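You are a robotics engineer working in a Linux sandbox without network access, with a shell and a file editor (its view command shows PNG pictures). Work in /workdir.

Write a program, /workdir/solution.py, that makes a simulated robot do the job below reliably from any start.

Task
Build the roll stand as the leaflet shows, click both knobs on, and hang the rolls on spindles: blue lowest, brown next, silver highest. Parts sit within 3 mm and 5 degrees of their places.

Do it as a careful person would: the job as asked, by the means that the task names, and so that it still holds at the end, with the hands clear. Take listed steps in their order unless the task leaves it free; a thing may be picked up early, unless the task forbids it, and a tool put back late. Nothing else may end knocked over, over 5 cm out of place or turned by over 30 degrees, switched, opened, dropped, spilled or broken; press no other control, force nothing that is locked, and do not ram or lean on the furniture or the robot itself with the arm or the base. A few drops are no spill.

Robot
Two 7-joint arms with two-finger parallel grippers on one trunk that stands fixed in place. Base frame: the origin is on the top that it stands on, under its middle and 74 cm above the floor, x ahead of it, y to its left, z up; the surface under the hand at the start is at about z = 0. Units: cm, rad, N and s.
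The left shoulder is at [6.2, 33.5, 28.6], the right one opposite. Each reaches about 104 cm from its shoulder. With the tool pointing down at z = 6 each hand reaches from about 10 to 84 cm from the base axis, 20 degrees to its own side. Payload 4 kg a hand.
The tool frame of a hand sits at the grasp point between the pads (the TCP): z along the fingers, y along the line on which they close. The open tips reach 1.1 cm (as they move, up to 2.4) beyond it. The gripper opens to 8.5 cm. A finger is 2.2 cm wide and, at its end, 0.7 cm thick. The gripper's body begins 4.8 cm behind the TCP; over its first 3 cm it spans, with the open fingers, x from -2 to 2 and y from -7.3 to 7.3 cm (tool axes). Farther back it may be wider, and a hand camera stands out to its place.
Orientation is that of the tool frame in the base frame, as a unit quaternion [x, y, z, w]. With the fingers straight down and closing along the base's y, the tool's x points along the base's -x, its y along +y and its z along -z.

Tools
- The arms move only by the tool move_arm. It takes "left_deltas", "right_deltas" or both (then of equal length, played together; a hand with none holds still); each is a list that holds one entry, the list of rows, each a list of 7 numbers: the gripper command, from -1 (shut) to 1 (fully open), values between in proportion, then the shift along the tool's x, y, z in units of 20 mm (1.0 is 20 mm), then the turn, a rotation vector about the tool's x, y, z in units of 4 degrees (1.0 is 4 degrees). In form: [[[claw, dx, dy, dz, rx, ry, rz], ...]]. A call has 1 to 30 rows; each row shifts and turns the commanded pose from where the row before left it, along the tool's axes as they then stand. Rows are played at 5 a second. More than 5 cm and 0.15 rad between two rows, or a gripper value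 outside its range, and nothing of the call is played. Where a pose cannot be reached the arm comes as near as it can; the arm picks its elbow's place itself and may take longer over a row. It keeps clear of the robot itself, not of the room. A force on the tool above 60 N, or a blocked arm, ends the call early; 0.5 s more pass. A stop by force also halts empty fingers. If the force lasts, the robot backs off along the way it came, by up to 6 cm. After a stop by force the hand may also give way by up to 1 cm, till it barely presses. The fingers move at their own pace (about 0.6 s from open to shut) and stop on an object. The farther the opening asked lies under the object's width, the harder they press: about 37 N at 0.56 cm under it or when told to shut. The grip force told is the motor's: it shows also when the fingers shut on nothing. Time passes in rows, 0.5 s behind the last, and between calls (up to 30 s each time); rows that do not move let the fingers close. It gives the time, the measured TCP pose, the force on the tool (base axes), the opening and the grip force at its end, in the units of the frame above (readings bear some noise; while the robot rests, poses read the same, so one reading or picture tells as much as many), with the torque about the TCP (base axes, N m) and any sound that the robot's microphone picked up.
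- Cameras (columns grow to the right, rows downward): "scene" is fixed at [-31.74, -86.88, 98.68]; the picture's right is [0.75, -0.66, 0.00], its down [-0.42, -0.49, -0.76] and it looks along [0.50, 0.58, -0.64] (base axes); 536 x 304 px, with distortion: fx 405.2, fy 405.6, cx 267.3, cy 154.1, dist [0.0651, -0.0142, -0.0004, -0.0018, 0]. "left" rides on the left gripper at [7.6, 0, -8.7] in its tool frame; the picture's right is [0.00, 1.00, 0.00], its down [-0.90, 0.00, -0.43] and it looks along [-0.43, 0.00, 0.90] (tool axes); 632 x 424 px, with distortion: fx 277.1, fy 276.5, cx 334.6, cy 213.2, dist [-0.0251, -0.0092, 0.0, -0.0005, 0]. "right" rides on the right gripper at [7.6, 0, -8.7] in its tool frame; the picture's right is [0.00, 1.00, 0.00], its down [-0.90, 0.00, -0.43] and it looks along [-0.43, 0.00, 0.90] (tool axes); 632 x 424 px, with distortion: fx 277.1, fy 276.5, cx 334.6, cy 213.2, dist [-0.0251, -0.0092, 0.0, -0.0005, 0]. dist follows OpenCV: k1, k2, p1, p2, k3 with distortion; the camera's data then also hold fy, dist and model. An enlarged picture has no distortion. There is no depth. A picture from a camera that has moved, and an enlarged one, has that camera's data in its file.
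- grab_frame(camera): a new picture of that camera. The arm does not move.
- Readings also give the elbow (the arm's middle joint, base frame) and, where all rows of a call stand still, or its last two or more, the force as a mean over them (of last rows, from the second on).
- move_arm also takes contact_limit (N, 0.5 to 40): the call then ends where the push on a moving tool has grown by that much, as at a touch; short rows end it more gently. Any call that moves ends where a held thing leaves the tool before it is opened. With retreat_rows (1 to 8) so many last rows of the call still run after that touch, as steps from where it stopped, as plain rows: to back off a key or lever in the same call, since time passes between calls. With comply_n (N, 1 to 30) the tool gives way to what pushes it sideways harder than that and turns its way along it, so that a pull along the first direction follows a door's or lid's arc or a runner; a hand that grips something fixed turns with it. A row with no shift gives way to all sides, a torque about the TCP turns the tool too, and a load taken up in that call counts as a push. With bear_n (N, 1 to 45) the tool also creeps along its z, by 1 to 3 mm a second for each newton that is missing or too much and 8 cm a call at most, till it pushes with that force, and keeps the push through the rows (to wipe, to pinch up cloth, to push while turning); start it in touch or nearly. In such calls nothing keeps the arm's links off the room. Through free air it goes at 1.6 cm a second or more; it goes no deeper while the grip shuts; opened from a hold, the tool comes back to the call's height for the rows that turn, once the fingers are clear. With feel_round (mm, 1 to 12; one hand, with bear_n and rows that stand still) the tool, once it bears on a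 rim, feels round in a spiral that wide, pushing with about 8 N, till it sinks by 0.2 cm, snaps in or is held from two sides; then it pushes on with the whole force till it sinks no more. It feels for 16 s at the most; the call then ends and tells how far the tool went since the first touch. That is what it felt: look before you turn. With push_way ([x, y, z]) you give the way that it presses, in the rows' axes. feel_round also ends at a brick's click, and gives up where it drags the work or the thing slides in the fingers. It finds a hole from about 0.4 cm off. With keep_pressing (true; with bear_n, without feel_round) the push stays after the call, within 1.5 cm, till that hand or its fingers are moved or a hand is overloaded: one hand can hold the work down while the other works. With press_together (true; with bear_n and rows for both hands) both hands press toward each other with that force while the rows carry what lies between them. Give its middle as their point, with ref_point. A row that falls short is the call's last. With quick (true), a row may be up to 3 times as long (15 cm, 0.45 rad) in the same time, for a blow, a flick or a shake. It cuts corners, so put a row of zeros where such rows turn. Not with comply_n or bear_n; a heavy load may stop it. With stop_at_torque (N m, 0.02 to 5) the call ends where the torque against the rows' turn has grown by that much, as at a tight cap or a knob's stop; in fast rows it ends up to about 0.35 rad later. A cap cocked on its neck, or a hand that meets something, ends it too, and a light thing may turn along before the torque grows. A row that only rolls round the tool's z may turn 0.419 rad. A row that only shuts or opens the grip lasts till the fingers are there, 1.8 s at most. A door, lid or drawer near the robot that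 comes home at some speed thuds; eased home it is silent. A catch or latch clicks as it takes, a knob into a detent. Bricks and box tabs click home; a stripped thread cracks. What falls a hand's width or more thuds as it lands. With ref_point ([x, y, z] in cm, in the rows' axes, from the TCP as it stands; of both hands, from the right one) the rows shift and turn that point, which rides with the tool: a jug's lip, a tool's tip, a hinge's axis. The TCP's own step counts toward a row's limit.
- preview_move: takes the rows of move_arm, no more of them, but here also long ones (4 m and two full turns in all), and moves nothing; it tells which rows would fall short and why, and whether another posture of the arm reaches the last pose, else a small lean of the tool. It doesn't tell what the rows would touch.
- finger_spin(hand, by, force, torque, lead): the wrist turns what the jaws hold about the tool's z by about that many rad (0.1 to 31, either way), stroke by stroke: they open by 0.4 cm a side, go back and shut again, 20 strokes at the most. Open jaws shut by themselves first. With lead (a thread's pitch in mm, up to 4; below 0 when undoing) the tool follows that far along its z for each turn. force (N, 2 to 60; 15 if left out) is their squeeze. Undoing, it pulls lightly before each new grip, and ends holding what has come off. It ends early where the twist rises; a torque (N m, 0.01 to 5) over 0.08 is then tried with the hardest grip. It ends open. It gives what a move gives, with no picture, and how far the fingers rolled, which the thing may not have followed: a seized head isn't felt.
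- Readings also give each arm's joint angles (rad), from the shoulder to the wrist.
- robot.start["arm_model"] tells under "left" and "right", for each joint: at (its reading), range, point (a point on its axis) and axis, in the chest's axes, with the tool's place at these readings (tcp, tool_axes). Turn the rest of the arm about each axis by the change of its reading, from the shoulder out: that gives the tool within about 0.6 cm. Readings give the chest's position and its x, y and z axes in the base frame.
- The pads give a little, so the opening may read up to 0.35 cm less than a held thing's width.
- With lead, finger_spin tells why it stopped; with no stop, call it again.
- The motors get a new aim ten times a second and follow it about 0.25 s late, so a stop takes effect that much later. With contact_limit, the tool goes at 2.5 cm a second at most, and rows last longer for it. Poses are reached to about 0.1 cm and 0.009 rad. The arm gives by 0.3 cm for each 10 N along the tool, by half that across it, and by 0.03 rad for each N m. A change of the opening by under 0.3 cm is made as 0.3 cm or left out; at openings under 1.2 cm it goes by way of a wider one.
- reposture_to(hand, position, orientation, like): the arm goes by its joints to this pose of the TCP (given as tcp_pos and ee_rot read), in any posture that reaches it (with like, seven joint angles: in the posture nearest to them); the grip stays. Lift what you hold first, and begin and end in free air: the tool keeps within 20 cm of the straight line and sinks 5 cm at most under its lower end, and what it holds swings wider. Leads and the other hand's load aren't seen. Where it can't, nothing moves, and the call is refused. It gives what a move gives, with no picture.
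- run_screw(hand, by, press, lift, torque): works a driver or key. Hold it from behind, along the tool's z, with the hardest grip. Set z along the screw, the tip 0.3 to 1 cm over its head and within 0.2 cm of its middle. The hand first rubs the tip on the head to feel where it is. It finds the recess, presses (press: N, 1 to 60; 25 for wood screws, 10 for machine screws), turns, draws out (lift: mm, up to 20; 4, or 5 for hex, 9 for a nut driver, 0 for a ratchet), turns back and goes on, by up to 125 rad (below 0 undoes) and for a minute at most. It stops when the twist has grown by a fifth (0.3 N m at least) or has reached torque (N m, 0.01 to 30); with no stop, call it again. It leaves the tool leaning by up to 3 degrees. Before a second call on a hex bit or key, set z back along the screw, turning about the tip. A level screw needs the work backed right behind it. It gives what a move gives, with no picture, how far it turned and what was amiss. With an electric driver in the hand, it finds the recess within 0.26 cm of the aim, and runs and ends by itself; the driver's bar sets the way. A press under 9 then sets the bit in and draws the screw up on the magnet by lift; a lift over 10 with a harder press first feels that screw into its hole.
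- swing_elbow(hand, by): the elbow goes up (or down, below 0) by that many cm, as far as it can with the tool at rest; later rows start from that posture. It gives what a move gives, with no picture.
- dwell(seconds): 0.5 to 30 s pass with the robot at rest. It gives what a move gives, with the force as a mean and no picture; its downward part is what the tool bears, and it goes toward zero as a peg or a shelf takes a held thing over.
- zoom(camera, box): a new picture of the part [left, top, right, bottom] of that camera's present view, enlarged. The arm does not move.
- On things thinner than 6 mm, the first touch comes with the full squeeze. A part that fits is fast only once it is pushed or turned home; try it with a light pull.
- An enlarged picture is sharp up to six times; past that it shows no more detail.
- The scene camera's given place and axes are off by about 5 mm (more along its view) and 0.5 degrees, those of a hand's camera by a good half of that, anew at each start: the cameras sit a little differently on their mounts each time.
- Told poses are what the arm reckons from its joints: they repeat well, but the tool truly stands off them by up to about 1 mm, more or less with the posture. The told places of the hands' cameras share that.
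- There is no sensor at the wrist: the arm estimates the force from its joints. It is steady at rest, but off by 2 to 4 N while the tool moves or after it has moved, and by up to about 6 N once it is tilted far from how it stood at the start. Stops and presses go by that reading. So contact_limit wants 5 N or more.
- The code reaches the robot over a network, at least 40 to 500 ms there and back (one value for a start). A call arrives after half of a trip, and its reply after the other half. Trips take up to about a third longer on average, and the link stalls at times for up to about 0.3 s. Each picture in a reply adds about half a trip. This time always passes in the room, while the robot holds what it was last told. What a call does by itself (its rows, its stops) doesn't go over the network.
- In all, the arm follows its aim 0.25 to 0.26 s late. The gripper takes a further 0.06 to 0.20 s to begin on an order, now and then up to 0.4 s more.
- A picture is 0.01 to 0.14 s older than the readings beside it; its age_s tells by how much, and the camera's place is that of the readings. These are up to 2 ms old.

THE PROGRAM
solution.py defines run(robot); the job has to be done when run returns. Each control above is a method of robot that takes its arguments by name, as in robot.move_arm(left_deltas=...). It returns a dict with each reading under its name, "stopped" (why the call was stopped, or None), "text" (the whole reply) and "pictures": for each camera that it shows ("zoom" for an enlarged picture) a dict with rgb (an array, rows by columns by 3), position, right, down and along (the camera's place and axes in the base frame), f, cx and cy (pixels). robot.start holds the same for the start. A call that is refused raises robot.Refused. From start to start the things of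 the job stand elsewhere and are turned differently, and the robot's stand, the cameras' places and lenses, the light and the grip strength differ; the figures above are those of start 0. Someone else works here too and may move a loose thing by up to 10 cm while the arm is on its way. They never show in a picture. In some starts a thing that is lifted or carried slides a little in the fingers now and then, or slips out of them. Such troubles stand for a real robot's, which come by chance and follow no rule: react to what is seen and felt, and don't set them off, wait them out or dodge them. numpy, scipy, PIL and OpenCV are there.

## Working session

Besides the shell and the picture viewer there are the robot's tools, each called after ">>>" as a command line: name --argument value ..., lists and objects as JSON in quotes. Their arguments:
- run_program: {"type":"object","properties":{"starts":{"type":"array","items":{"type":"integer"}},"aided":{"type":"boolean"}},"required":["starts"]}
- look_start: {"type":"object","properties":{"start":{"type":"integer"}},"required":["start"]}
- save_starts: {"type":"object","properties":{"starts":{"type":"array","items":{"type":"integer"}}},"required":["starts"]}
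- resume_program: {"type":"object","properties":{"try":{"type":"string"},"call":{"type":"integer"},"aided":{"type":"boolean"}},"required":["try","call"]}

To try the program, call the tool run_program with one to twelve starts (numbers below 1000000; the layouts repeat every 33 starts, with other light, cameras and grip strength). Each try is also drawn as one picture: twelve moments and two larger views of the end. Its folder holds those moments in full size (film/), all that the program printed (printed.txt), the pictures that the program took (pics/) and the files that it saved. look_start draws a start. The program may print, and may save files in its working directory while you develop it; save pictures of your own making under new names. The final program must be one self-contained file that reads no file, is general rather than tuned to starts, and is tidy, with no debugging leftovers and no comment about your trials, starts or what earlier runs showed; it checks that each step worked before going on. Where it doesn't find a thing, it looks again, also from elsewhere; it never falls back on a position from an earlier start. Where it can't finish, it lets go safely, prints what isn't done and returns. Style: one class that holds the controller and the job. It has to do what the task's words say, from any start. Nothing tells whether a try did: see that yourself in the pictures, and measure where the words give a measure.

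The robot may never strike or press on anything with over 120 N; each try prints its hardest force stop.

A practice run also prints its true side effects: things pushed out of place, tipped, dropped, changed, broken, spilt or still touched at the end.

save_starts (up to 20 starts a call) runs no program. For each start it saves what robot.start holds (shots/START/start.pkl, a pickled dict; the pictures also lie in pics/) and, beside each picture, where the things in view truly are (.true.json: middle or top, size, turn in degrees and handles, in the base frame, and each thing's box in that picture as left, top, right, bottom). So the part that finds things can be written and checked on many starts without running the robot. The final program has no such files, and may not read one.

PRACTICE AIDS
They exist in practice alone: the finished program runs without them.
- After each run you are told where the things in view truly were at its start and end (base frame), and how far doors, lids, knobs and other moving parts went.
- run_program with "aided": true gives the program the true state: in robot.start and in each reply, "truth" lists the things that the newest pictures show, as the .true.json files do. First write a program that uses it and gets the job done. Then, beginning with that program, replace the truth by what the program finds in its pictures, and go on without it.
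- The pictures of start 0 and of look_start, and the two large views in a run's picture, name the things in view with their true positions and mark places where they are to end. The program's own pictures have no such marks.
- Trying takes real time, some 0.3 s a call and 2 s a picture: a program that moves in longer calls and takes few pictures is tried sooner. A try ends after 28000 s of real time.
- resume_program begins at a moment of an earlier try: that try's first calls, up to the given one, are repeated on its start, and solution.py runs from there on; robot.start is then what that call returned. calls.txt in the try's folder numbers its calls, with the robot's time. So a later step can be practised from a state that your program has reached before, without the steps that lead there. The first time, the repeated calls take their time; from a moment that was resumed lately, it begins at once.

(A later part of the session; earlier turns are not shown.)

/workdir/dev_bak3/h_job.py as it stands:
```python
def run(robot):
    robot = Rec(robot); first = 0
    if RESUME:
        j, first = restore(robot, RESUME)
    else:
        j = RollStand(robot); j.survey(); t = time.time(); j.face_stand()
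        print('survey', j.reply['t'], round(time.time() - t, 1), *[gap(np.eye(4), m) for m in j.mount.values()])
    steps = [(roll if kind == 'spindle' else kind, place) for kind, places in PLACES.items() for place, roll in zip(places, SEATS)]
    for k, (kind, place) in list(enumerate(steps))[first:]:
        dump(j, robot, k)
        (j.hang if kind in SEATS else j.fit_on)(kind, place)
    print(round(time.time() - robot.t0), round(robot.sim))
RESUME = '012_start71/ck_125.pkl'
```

```bash
cd /workdir; cat dev/p6_job.py; cat dev/h_job.py dev/rec.py
```

```text
    # ------------------------------------------------------------ building the stand

    def stand(self):
        """The base, flat on the bench, with all that is in its place, as one body."""
        base, built = self.parts["base"], [part for part in self.parts.values() if part.place is not None]
        base.pose = levelled(base.pose)
        for part in built:
            part.pose = base.pose @ part.place
        return self.body([base] + built, (0.25, 0.25, 0.15, 0.15, 0.15, 0.6))

    def spare(self, kind):
        """The parts of a kind that are not in their places yet."""
        return [part for part in self.parts.values() if part.kind == kind and part.place is None]

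    def goals(self, kind, place):
        """The poses in which to let go of a part for this place; a roll may sink the last bit by itself."""
        lifts = (0.3, 1.0, 1.7, 2.2, 2.5) if kind in SEATS else (0.0,)
        return [pose for lift in lifts for pose in twins(kind, shift(z=lift) @ self.parts["base"].pose @ place)]

    def take(self, kind, goals, hands=HANDS):
        """A part of this kind in one of the hands: the one that is there already, else the easiest to take.

        A panel that no hand can bring straight to its slot goes there by way of the other slot.
        """
        for part in self.spare(kind):
            if self.holder(part):
                return part
        free = [hand for hand in hands if not self.holds[hand]]
        for parts in (self.spare(kind), [part for part in self.parts.values() if part.kind == kind == "panel" and part.place is not None]):
            if plans := [plan for part in parts if (plan := self.plan(part, goals, free))]:
                plan = min(plans, key=lambda plan: plan.cost)
                self.pick(plan)
                return plan.part
        raise Trouble(f"no hand can take the {kind}")

    def face_stand(self):
        """The base is alike both ways round; chooses the way in which the arms can best do the rest."""
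        base, parts, ways = self.parts["base"], self.parts, []
        for pose in (base.pose, base.pose @ turn(Z, 180)):
            self.parts = {name: Record(**vars(part)) for name, part in parts.items()}
            self.parts["base"].pose, costs = pose, []
            for kind, places in PLACES.items():
                for part, place in zip(self.spare(kind), places):
                    plan = self.plan(part, self.goals(kind, place))
                    costs.append(plan.cost if plan else 8.0 if kind == "panel" else 20.0)
                    part.pose = pose @ place
            ways.append((costs, pose))
        print("facing", *[np.round(costs, 1) for costs, _ in ways])  # DEV
        self.parts, (costs, base.pose) = parts, min(ways, key=lambda way: sum(way[0]))
        if costs[0] > costs[1]:
            self.steps[:2] = self.steps[1::-1]

    def aim(self, hand, part, place, offset):
        """Brings the part to this offset from its place on the stand; gives the tool's pose for the place itself."""
        base = self.parts["base"]
        for _ in range(3):
            last = base.pose
            views = self.sight(hand, bodies=[self.stand()])
            score, seen = self.match(base, views)
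            if score < 0.17 and seen > 8 and not self.stand_checked:
                base.pose = last
                raise Trouble("the stand is not where it was")
            above = base.pose @ shift(*offset) @ place @ inverse(part.grip)
            off = gap(self.tool[hand], above)
            self.home_in(hand, above)
            if norm(off[:3]) < 0.3 and norm(off[3:]) < 1.0:
                break
        return base.pose @ place @ inverse(part.grip)

    def press(self, hand, force, **options):
        """Bears straight down with this force for a moment."""
        self.play(hand, [self.tool[hand]] * 3, bear_n=force, push_way=(-self.tool[hand][2, :3]).tolist(), **options)

    def misfit(self, part, place):
        """How far, at most, any point of the part lies from where it belongs."""
        goal = self.parts["base"].pose @ place
        points = part.shape.points if part.shape.solids[0].span else np.outer(part.shape.points[:, 0], X)
        return norm(moved(part.pose, points) - moved(goal, points)).max()

    def overview(self, hand):
        """A view of the whole stand, from its front if the arm can get there."""
        base = self.parts["base"].pose
        return self.glance(hand, moved(base, 8 * Z), 28, 25, heading(base[:3, 1]) + np.array([0, 30, -30, 60, -60, 90, -90]))

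    def amiss(self, parts, places, views):
        """Those of the parts that the views do not show in their places."""
        bodies = [self.stand()]
        for part, place in zip(parts, places):
            part.pose = self.parts["base"].pose @ place
            bodies.append(self.body([part], (0.15, 0.15, 0.3, 0.5, 0.5, 0.5)))
        for body in bodies:
            self.snap(body, views)
        self.fit(bodies, views)
        for part, place in zip(parts, places):  # DEV
            print("  confirm", part.name, round(self.match(part, views)[0], 2), round(self.misfit(part, place), 2), gap(place, inverse(self.parts["base"].pose) @ part.pose))  # DEV
        return [part for part, place in zip(parts, places)
                if self.match(part, views)[0] < 0.5 * SURE[part.kind] or self.misfit(part, place) > 0.6]

    def confirm(self, hand, parts, places, views):
        """Checks that the parts which were let go sit in their places; in doubt, also from further off."""
        if self.amiss(parts, places, views) and self.amiss(parts, places, self.overview(hand) or views):
            for part in parts:
                part.lost = True
            raise Trouble(f"the {parts[0].name} does not sit in its place")
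        for part, place in zip(parts, places):
            part.place = place
        self.stand()

    def fit_on(self, kind, place):
        """Puts a part of the stand in its place."""
        part = self.take(kind, self.goals(kind, place))
        hand, delivery = self.holder(part), partial(self.delivery, kind)
        goal = self.easiest(hand, part, self.goals(kind, place), inverse(part.grip), part.shape.width + RELEASE, delivery, self.joints[hand])[1]
        if goal is None:
            self.put_back(hand)
            raise Trouble(f"the {part.name} cannot be put in as it was held")
        place = inverse(self.parts["base"].pose) @ goal
        self.go(hand, delivery(goal @ inverse(part.grip)))
        target = self.aim(hand, part, place, ENTRIES[kind][-1])
        if kind == "knob":
            self.click_on(hand, part, target)
        else:
            height = self.lower(hand, target, 8)
            print("  lower", round(height, 2), self.reply[hand + "_force"], bool(self.reply["stopped"]))  # DEV
            if height > 0.5:
                self.press(hand, 12, feel_round=3)
                print("  feel", gap(target, self.tool[hand]))  # DEV
            self.sight(hand, bodies=[self.stand()])
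            print("  misfit", round(self.misfit(part, place), 2))  # DEV
            if self.misfit(part, place) > 0.75:
                raise Trouble(f"the {part.name} does not go in")
            self.release(hand)
        self.confirm(hand, [part], [place], [self.look(hand)])

    def click_on(self, hand, knob, target):
        """Feels for the stud with the knob's bore, and pushes the knob down until it snaps."""
        across = frame(np.cross(target[:3, 1], Z), target[:3, 1])[:3, :2]
        self.heard = ""
        for offset in PECKS:
            trial = shift(*across @ offset) @ target
            self.home_in(hand, shift(z=1.6) @ trial)
            height = self.lower(hand, trial, 6, 0.0)
            print(f"  ({offset} {height:.2f})", end="")  # DEV
            if height < 0.6:
                break
        else:
            raise Trouble("the knob does not find its stud")
        seated = shift(z=-height) @ self.tool[hand]
        self.lower(hand, seated, 30, 1.2)
        print("  push", gap(seated, self.tool[hand])[2], self.reply[hand + "_force"], self.heard)  # DEV
        top = moved(seated @ knob.grip, KNOB_HEIGHT / 2 * X)
        self.release(hand)
        if "snap" not in self.heard:
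            away = self.tool[hand]
            pressing = shift(*top - moved(away, tip_depth(0) * Z)) @ away
            self.fingers(hand, 0)
            self.move(hand, shift(z=2) @ pressing)
            self.lower(hand, pressing, 38, 1.3)
            print("  press", gap(pressing, self.tool[hand])[2], self.reply[hand + "_force"], self.heard)  # DEV
            self.play(hand, line([self.tool[hand], shift(z=2) @ pressing, away], 1.5))
            self.fingers(hand, knob.shape.width + RELEASE)
        if "snap" not in self.heard:
            knob.lost = True
            raise Trouble("the knob did not click")

    # ------------------------------------------------------------ hanging the rolls

    def carrying_way(self, hand, roll, place, start, joints, obstacles):
        """Where to let go of the roll, and tool poses that lead there from the start with it kept level; or None."""
        hold, delivery, opening = inverse(roll.grip), partial(self.delivery, roll.kind), roll.shape.width + RELEASE
        load = moved(roll.grip, np.vstack([SHAPES[kind].points[::12] for kind in ("spindle", roll.kind)]))
        goals = self.goals(roll.kind, place)
        choices = [choice for side in (1, -1)
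                   for choice in self.choices(hand, roll, [goal for goal in goals if side * goal[:3, 0] @ goals[0][:3, 0] > 0],
                                              hold, opening, delivery, joints)]
        for _, goal, _ in sorted(choices, key=lambda choice: choice[0]):
            stops = delivery(goal @ hold)
            for way in level_ways(start, stops[0] @ roll.grip):
                way = [pose @ hold for pose in way]
                if self.hand_room(way, opening, obstacles, load, 1.0) >= 1.0 and self.passable(hand, joints, way + stops[1:], obstacles):
                    return goal, way + stops[1:]
        return None

    def meeting(self, roll, spindle, place):
        """A posture and the further stops for each hand, which bring the spindle into the roll high above the stand."""
        hand, other = self.holder(spindle), self.holder(roll)
        side = 1 if other == "left" else -1
        obstacles = {each: self.obstacles(each, alone=True) for each in HANDS}
        for flip, yaw, y, x in itertools.product((0, 180), (0, 20, -20, 40, -40), (16, 6, 26), (34, 42, 28)):
            pose = shift(x, side * y, 25) @ turn(Z, 90 * side + yaw)
            stops = [pose @ shift(*offset) @ inverse(spindle.grip) for offset in (ASIDE, ALONGSIDE, ASIDE, BEFORE, (0, 0, 0))]
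            stops.append(stops[-1] @ shift(z=-7))
            joints, pose = self.posture_for(hand, stops, obstacles[hand]), pose @ turn(Z, flip)
            for posture in self.postures(other, pose @ inverse(roll.grip))[:3] if joints is not None else []:
                near = np.vstack([self.arm_balls(hand, each) for each in self.follow(hand, joints, line(stops, 3.0))[::-4]])
                if apart(near, self.arm_balls(other, posture)) > 3:
                    if found := self.carrying_way(other, roll, place, pose, posture, obstacles[other]):
                        return {other: (posture, found[1]), hand: (joints, stops[1:])}
        raise Trouble(f"the hands cannot bring a spindle and the {roll.name} roll together")

    def thread(self, roll, spindle, place):
        """Pushes the spindle through the roll until both ends stand out alike, and leaves it lying there."""
        hand, other = self.holder(spindle), self.holder(roll)
        ways = self.meeting(roll, spindle, place)
        self.make_way(other, [ways[other][0]])
        for each in (other, hand):
            self.travel(each, *ways[each], alone=True)

        def tool_at(*offset):
            axis = roll.pose[:3, 0] * np.sign(roll.pose[:3, 0] @ spindle.pose[:3, 0])
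            return frame(axis, spindle.pose[:3, 1], roll.pose[:3, 3]) @ shift(*offset) @ inverse(spindle.grip)

        self.move(hand, tool_at(*ALONGSIDE))
        for _ in range(2):
            views = self.sight(other, hand)
        self.move(hand, tool_at(*ASIDE), tool_at(*BEFORE))
        self.home_in(hand, tool_at(*BEFORE))
        before = self.match(roll, [self.look(other)])[0]
        stopped = self.play(hand, line([self.tool[hand], tool_at(*BEGUN)], 0.5), contact_limit=7)
        after = self.match(roll, [self.look(other)])[0]
        print("  begun", round(before, 2), round(after, 2), stopped)  # DEV
        if stopped or after < 0.8 * before or self.play(hand, line([self.tool[hand], tool_at(0, 0, 0)], 1.0), contact_limit=8):
            self.move(hand, tool_at(*BEFORE), step=1.0)
            raise Trouble("the spindle does not go into the roll")
        self.sight(other, hand)
        print("  thread", gap(tool_at(0, 0, 0) @ spindle.grip, spindle.pose), self.reply[hand + "_force"])  # DEV
        self.move(hand, shift(*roll.pose[:3, 0] * (roll.pose[:3, 0] @ (roll.pose[:3, 3] - spindle.pose[:3, 3]))) @ self.tool[hand])
        self.release(hand)
        self.holds[other].append(spindle)
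        spindle.grip = spindle.taken = roll.taken = roll.grip
        spindle.pose = roll.pose
        self.look(hand)  # DEV

    def hang(self, kind, place):
        """Puts a spindle through a roll, and lays it in its notches."""
        roll = self.take(kind, self.goals(kind, place))
        hand = self.holder(roll)
        spindle = self.take("spindle", [], [OTHER[hand]])
        if self.holder(spindle) != hand:
            self.thread(roll, spindle, place)
        found = self.carrying_way(hand, roll, place, roll.pose, self.joints[hand], self.obstacles(hand, alone=True))
        if found is None:
            raise Trouble(f"no level way for the {kind} roll")
        goal, stops = found
        goal = inverse(self.parts["base"].pose) @ goal
        print("  hang", np.round(angle(stops[-1][:3, 2], -Z)), round(goal[2, 3] - place[2, 3], 1), self.reply["t"])  # DEV
        self.make_way(hand, self.follow(hand, self.joints[hand], line(stops, 3.0))[::-4])
        self.move(hand, *stops[1:-3], step=2.5)
        height = self.lower(hand, self.aim(hand, roll, goal, ENTRIES[kind][-1]), 7, 0.0)
        self.sight(hand, bodies=[self.stand()])
        print("  lower", round(height, 2), self.reply[hand + "_force"], bool(self.reply["stopped"]), round(self.misfit(roll, goal), 2))  # DEV
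        if self.misfit(roll, goal) > 0.9:
            raise Trouble(f"the {kind} roll's spindle does not go into its notches")
        self.release(hand)
        place = frame(goal[:3, 0], goal[:3, 1], place[:3, 3])
        self.confirm(hand, [roll, spindle], [place, shift(z=SAG) @ place], [self.look(hand)] + self.overview(hand))

    # ------------------------------------------------------------ the job

    def remaining(self):
        """The steps that are not done yet, in the leaflet's order."""
        filled = [part.place[:3, 3] for part in self.parts.values() if part.place is not None]
        return [(kind, place) for kind, place in self.steps if not any(norm(at - place[:3, 3]) < 0.1 for at in filled)]

    def recover(self):
        """Takes the hands out of the work, and finds out where things are now."""
        for hand in HANDS:
            self.withdraw(hand)
        self.find_stand()
        for part in self.parts.values():
            if part.lost:
                self.find_again(part)

    def step(self, kind, place, tries=5):
        """Does one step, and after a trouble tries it again."""
        self.stand_checked = False
        for attempt in range(tries):
            try:
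                if attempt:
                    self.recover()
                return self.hang(kind, place) if kind in SEATS else self.fit_on(kind, place)
            except Trouble as trouble:
                print(f"Trouble: {trouble}.")
        raise Trouble(f"the {kind} could not be put in its place")

    def leave(self):
        """Sets down what the hands still hold, and takes them clear."""
        for hand in HANDS:
            try:
                self.withdraw(hand)
                if self.holds[hand]:
                    self.put_back(hand)
            except Trouble as trouble:
                print(f"Trouble: {trouble}.")

    def work(self):
        try:
            self.survey()
            self.face_stand()
            for _ in range(len(self.steps) + 2):
                if self.remaining():
                    self.step(*self.remaining()[0])
            if self.remaining():
                raise Trouble("the panels cannot both be brought to their slots")
            print("The stand is built and the three rolls hang on it.")
        except Trouble as trouble:
            print(f"Giving up: {trouble}. Not in place: {', '.join(kind for kind, _ in self.remaining())}.")
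        self.leave()
def run(robot):
    robot = Rec(robot)
    if RESUME:
        j, _ = restore(robot, RESUME); j.survey = j.face_stand = lambda: None
    else:
        j = RollStand(robot)
    step = j.step
    def logged(*a):
        dump(j, robot, 0); print('#', robot.n, a[0]); step(*a)
    j.step = logged
    j.work()
    print(round(time.time() - robot.t0), round(robot.sim), j.reply['t'])
RESUME = None
import pickle, time, traceback
np.set_printoptions(precision=2, suppress=True, linewidth=200)
class Rec:
    def __init__(s, r):
        s._r = r; s.start = r.start; s.Refused = r.Refused; s.f = open('log.pkl', 'wb'); s.t0 = time.time(); s.sim = 0; s.n = 0
        s.put('start', {}, r.start)
    def put(s, n, k, o):
        if isinstance(o, dict):
            o = dict(o); o['pictures'] = {c: {a: (cv2.imencode('.png', b)[1] if a == 'rgb' else b) for a, b in p.items()} for c, p in o.get('pictures', {}).items()}
        pickle.dump((n, k, o), s.f); s.f.flush()
    def __getattr__(s, n):
        def f(**k):
            t = time.time()
            try:
                o = getattr(s._r, n)(**k)
            except s.Refused as e:
                s.put(n, k, str(e)); raise
            s.sim += time.time() - t; s.n += 1
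            s.put(n, k, o)
            return o
        return f
def dump(j, robot, k):
    pickle.dump((k, {a: b for a, b in vars(j).items() if a not in ("robot", "look", "sight", "step", "survey", "face_stand")}), open(f'ck_{robot.n}.pkl', 'wb'))
def restore(robot, path):
    k, d = pickle.load(open('/workdir/runs/' + path, 'rb')); j = RollStand.__new__(RollStand); vars(j).update(d); j.robot = robot
    for p in j.parts.values(): p.shape = SHAPES[p.kind]
    vars(j).setdefault("heard", ""); robot.n = int(path.split('_')[-1][:-4])
    return j, k
def truth_check(j, robot):
    look = j.look
    def f(hand):
        o = robot.grab_frame(camera=hand); view = j.new_view(hand, o['pictures'][hand]); j.truth = o.get('truth', []); return view
    j.look = f; sight = j.sight
    def g(hand, *a, **k):
        r = sight(hand, *a, **k); compare(j); return r
    j.sight = g
def compare(j):
    things = j.truth if isinstance(j.truth, list) else j.truth.get('things', [])
    for p in j.holds['left'] + j.holds['right']:
        word = dict(silver='foil', brown='parch', blue='freezer').get(p.kind, p.kind)
        for t in things:
            if word in t['name'] and norm(np.array(t['centre']) - p.pose[:3, 3]) < 4:
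                rise = t['foot_top_z'][1] - t['foot_top_z'][0] - t['size'][1]
                print('    T', p.kind, p.pose[:3, 3] - t['centre'], 'rise %.2f est %.2f' % (rise, p.pose[2, 0] * t['size'][0]))
```

View /workdir/pics/m.png

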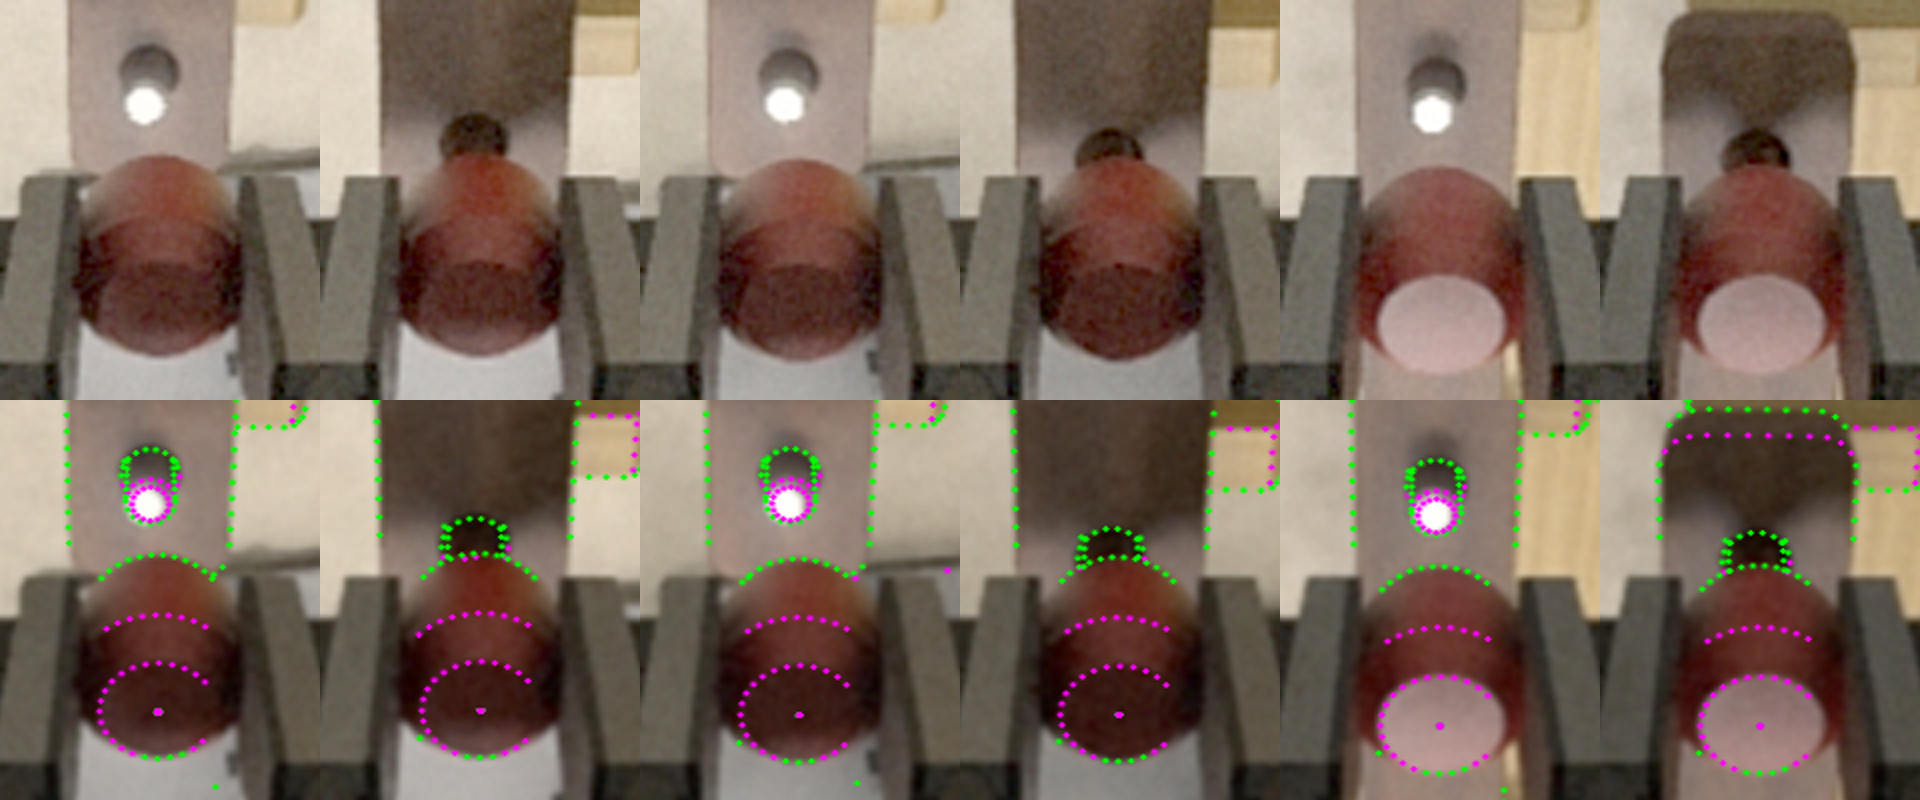

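```bash
cd /workdir; sed -n 1,200p runs/020_start104/printed.txt | cut -c1-260
```

```text
base 0.53 [36.5 13.5 -0.3]
tie 0.68 [ 43.6 -22.1   2.4]
rail 0.65 [ 48.9 -21.9   2.6]
spindle 1 0.49 [ 38.3 -22.    2.6]
spindle 2 0.48 [ 28.7 -22.    2.6]
spindle 3 0.48 [ 33.5 -22.    2.6]
blue 0.58 [32.  45.   3.8]
brown 0.75 [39.3 45.   4. ]
panel 1 0.49 [44.5 45.   2. ]
panel 2 0.47 [49.2 45.   1.9]
left tray 0.29 [36.  45.1 -0.1]
right tray 0.5 [ 36. -22.   0.]
knob 1 0.57 [ 15.1 -19.8   1.2]
knob 2 0.57 [15.5 -6.9  1.2]
silver 0.43 [16.8 50.4  1.7]
facing [1.4 1.1 1.1 0.7 0.7 0.8 3.2 1.5 2.9] [1.8 1.3 0.4 0.9 0.8 0.7 4.7 1.9 3.1]
# 19 panel
panel left 1.46 40.8
 pick panel 1 left [ 0.05  0.07 -0.   -0.19 -0.03 -0.01] 0.45 74
  hand [-0.03  0.07 -0.05  0.01 -0.15] 0.54
  hand [-0.01  0.06 -0.08 -0.48 -0.17] 0.40 [-0.06  0.01 -0.01  0.02  0.06] 0.57
  hand [-0.02  0.07 -0.05 -0.33 -0.1 ] 0.47 [-0.02 -0.    0.01 -0.01 -0.02] 0.53
  lower 1.0 [-1.5, -0.3, 1.7] True
  feel [-0.08  0.08 -0.07  0.11  0.54 -0.01]
  hand [-0.    0.06 -0.08 -0.93 -0.04] 0.46 [ 0.   -0.03  0.07  0.03 -0.13] 0.52
  misfit 0.15
  confirm panel 1 0.48 0.12 [ 0.07  0.05 -0.06 -0.13  0.    0.06]
# 43 panel
panel left 1.21 103.2
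 pick panel 2 left [ 0.13  0.02  0.   -0.2  -0.14  0.02] 0.48 74
  hand [ 0.05  0.07 -0.1   0.07 -0.09] 0.54
  hand [ 0.04  0.06  0.53 -0.01 -0.01] 0.46 [ 0.05  0.11  0.05 -0.1   0.09] 0.57
  hand [ 0.05  0.06  0.49 -0.31 -0.02] 0.50 [-0.06  0.   -0.   -0.06 -0.07] 0.56
  lower 0.14 [0.1, -0.4, 1.1] True
  hand [ 0.05  0.06  0.49 -0.55  0.05] 0.49 [-0.01 -0.03 -0.01 -0.06 -0.06] 0.56
  misfit 0.16
  confirm panel 2 0.42 0.08 [ 0.03  0.02  0.03 -0.13 -0.18  0.12]
# 66 rail
rail right 1.14 133.5
 pick rail right [ 0.12 -0.04 -0.1  -0.13  0.03  0.04] 0.72 56
  hand [-0.07  0.1  -0.05  0.36  0.1 ] 0.69
  hand [-0.03  0.1   0.03 -0.15  0.05] 0.55 [ 0.06  0.11  0.06  0.02 -0.09] 0.60
  hand [-0.03  0.1   0.06 -0.45  0.07] 0.56 [ 0.01  0.    0.1  -0.02 -0.08] 0.60
  lower -0.17 [0.1, -2.6, 5.3] False
  hand [-0.01  0.1   0.14 -0.73  0.08] 0.59 [-0.01  0.03  0.07 -0.07  0.02] 0.56
  misfit 0.34
  confirm rail 0.46 0.35 [-0.02 -0.34  0.   -0.24  0.13  0.02]
# 92 tie
tie right 0.78 172.0
 pick tie right [-0.06 -0.09  0.08 -0.03 -0.2  -0.1 ] 0.67 67
  hand [-0.07  0.08  0.05  0.51  0.05] 0.70
  hand [-0.06  0.08  0.05  0.37  0.04] 0.64 [ 0.07 -0.06  0.02 -0.18 -0.09] 0.51
  hand [-0.06  0.08  0.05  0.33  0.05] 0.65 [-0.07 -0.01  0.07 -0.08  0.02] 0.30
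  lower -0.05 [0.2, -1.6, 6.5] False
  hand [-0.05  0.09  0.06  0.2   0.03] 0.65 [ 0.01 -0.01  0.03  0.04 -0.09] 0.47
  misfit 0.06
  confirm tie 0.6 0.07 [-0.01 -0.03 -0.04 -0.14  0.07  0.02]
# 112 knob
knob left 0.7 199.1
 pick knob 1 left [-0.06  0.06  0.01 -0.21 -0.03  0.01] 0.53 13
  hand [-0.05  0.06 -0.01 -1.11  0.  ] 0.35
  hand [-0.08  0.06  0.07 -1.09  0.  ] 0.32 [-0.03 -0.14  0.02  0.14  0.16] 0.13
Trouble: the stand is not where it was.
stand 0.36 [-0.03 -0.08  0.05 -0.08  0.23  0.14]
  hand [-0.06  0.04  0.03 -0.82  0.  ] 0.33 [ 0.05 -0.05  0.    0.01 -0.03] 0.13
  hand [-0.02  0.07 -0.01 -1.06  0.  ] 0.26 [-0.02  0.02 -0.02  0.07  0.04] 0.12
  ([0. 0.] 1.09)  ([-0.15  0.  ] 1.21)  ([0.15 0.  ] 1.06)  ([-0.07 -0.13] 1.21)  ([-0.07  0.13] 1.20)  ([ 0.07 -0.13] 1.09)  ([0.07 0.13] 1.20)  ([-0.22 -0.13] 1.20)  ([-0.22  0.13] 1.23)  ([ 0.22 -0.13] 1.05)  ([0.22 0.13] 1.18)  ([-0.3  0. ] 1.20)  ([0.3 0.
stand 0.37 [-0.02  0.08  0.09  0.19 -0.17 -0.1 ]
  hand [-0.07  0.05 -0.03 -1.65  0.  ] 0.31 [-0.   -0.01 -0.02 -0.03  0.  ] 0.13
  hand [-0.07  0.05 -0.02 -0.94  0.  ] 0.28 [-0.01  0.1  -0.01 -0.03  0.04] 0.12
  ([0. 0.] 0.07)  push 0.14284729949311625 [-3.0, 1.8, 24.3] snap
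  confirm knob 1 0.48 0.22 [ 0.2  -0.07  0.07  0.01 -0.25 -0.05]
# 210 knob
knob left 0.66 350.1
 pick knob 2 left [-0.07  0.1  -0.02 -0.19 -0.1   0.01] 0.51 13
  hand [-0.06  0.07 -0.   -0.88  0.  ] 0.34
  hand [-0.07  0.06 -0.14 -1.16  0.  ] 0.30 [-0.08 -0.11  0.09  0.01  0.06] 0.32
  hand [-0.06  0.06 -0.15 -1.    0.  ] 0.26 [-0.01  0.07  0.05  0.03  0.01] 0.31
  ([0. 0.] 0.99)  ([-0.15  0.  ] 1.11)  ([0.15 0.  ] 1.01)  ([-0.07 -0.13] 0.07)  push 0.2359605835113534 [-6.7, -2.4, 27.0] snap
  confirm knob 2 0.52 0.1 [ 0.03 -0.08  0.06  0.13 -0.09 -0.04]
# 239 silver
silver left 3.15 389.1
 pick silver left [ 0.01 -0.01  0.05  0.    0.05  0.12] 0.42 49
  (0.33 3.45 7.7)  hand [ 0.02  0.07  0.02  0.2  -0.06] 0.42
spindle right 1.71 410.8
 pick spindle 1 right [ 0.07 -0.04  0.02  0.    0.08  0.02] 0.38 34
  hand [ 0.07  0.07 -0.05  0.05 -0.3 ] 0.26
  hand [ 0.03  0.05  0.01 -0.16  0.12] 0.48 [ 0.18  0.07 -0.16 -4.49 -0.56] 0.34 SLID
  hand [-0.03  0.01  0.01  0.64 -0.13] 0.45 [-0.02  0.02 -0.02 -0.18 -0.13] 0.33
  begun 0.55 0.54 None
  hand [ 0.05 -0.01  0.01 -0.29  0.07] 0.66 [ 0.07  0.01 -0.14  0.73 -0.  ] 0.23
  thread [-0.12  0.04  0.43  0.   -0.97  0.27] [2.0, -1.3, 0.9]
  hang 54.0 0.3 460.4
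  hand [-0.03  0.01  0.06 -0.06 -0.12] 0.43 [ 0.09 -0.08  0.    0.02  0.1 ] 0.47
  hand [-0.03  0.01  0.   -0.61 -0.1 ] 0.34 [-0.04  0.05 -0.02 -0.08  0.01] 0.44
  hand [-0.1   0.02  0.02 -0.57 -0.12] 0.36 [-0.04 -0.07 -0.02 -0.03 -0.11] 0.19
  lower -0.1 [4.1, -0.9, -1.5] False 0.19
  confirm silver 0.37 0.05 [-0.04 -0.01  0.01  0.43 -0.1   0.09]
  confirm spindle 1 0.23 0.15 [-0.04  0.09 -0.07  0.43 -0.08 -0.05]
# 296 brown
brown left 1.62 486.8
 pick brown left [ 0.03 -0.06  0.14  0.   -0.87  0.06] 0.71 50
  (0.33 4.21 4.9)  (0.43 4.16 7.4)  (0.53 4.16 9.8)Trouble: the brown slipped out of the left hand.
stand 0.3 [-0.03  0.05  0.05 -0.21  0.07 -0.04]
brown 0.75 [39.4 44.9  4. ]
brown left 1.62 524.8
 pick brown left [ 0.11 -0.05  0.2   0.   -0.63 -0.13] 0.71 50
  (0.33 4.21 5.1)  (0.43 4.16 7.9)  hand [-0.1   0.08  0.04 -1.06 -0.05] 0.76
spindle right 1.69 541.4
 pick spindle 3 right [ 0.07 -0.04  0.04  0.    0.1  -0.04] 0.3 33
  hand [ 0.08  0.08 -0.14  0.02 -0.07] 0.20
  hand [-0.08  0.07  0.46  1.07  0.03] 0.62 [ 0.03  0.07 -0.08 -0.19  0.07] 0.25
  hand [ 0.    0.    0.01 -0.1   0.02] 0.62 [-0.03 -0.    0.05  0.09  0.  ] 0.25
  begun 0.66 0.66 None
  hand [-0.02 -0.   -0.02  0.35 -0.07] 0.65 [ 0.01  0.01 -0.03  1.84 -0.15] 0.14
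  thread [-0.11  0.03  0.42  0.   -2.11  0.07] [0.3, -4.0, -1.6]
  hang 27.0 0.3 591.6
  hand [-0.09  0.   -0.05 -0.48 -0.02] 0.50 [ 0.07 -0.06  0.04 -0.03  0.06] 0.43
  hand [-0.07  0.01 -0.05 -0.38 -0.  ] 0.51 [-0.03  0.02  0.08 -0.04 -0.05] 0.23
  hand [-0.11  0.01 -0.06 -0.45 -0.  ] 0.64 [ 0.04 -0.02  0.04 -0.11  0.03] 0.15
  lower -0.04 [2.2, -1.1, -0.2] False 0.14
  confirm brown 0.57 0.29 [ 0.14  0.12  0.09  0.5  -0.7   0.07]
  confirm spindle 3 0.42 0.3 [0.26 0.08 0.   0.5  0.37 0.05]
# 378 blue
blue left 3.01 615.1
 pick blue left [-0.01 -0.16  0.2   0.   -0.59  0.06] 0.68 50
  (0.33 4.05 16.1)Trouble: the blue slipped out of the left hand.
stand 0.28 [ 0.02  0.06  0.05 -0.18  0.01  0.04]
blue 0.72 [32.1 45.   3.7]
blue left 2.98 655.3
 pick blue left [ 0.05 -0.04  0.22 -0.   -0.31 -0.04] 0.68 50
  (0.33 4.05 16.2)  hand [-0.06  0.08 -0.23 -0.72 -0.03] 0.41
spindle right 2.1 674.8
 pick spindle 2 right [-0.1  -0.11 -0.04 -0.    0.14 -0.08] 0.51 34
  hand [ 0.02  0.08 -0.05 -0.21 -0.36] 0.32
  hand [ 0.04  0.07 -0.16  0.37 -0.04] 0.47 [ 0.01  0.08  0.02 -4.89  0.1 ] 0.31
  hand [ 0.04 -0.   -0.02  0.04  0.04] 0.43 [-0.03  0.01  0.03 -0.04 -0.05] 0.30
  begun 0.34 0.34 None
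  hand [ 0.09  0.01 -0.07 -0.1  -0.14] 0.45 [-0.05 -0.02  0.18 -0.42 -0.13] 0.15
  thread [-0.12 -0.04 -0.16 -0.    0.09  0.08] [0.6, -2.4, -1.3]
  hang 27.0 2.5 730.7
  hand [-0.22 -0.   -0.02 -0.6   0.03] 0.56 [-0.    0.01  0.04 -0.12 -0.08] 0.39
  hand [-0.24 -0.   -0.09 -0.71  0.07] 0.55 [ 0.01 -0.1   0.04  0.    0.08] 0.42
  hand [-0.25 -0.01 -0.14 -0.66  0.07] 0.57 [ 0.02  0.06  0.03 -0.17 -0.02] 0.31
  lower -0.03 [0.6, -1.1, -1.4] False 0.08
  confirm blue 0.68 0.24 [ 0.06  0.19 -0.03  0.43 -0.36  0.21]
  confirm spindle 2 0.44 0.3 [ 0.28  0.1   0.01  0.43 -0.04 -0.  ]
The stand is built and the three rolls hang on it.
1460 1338 753.3
```

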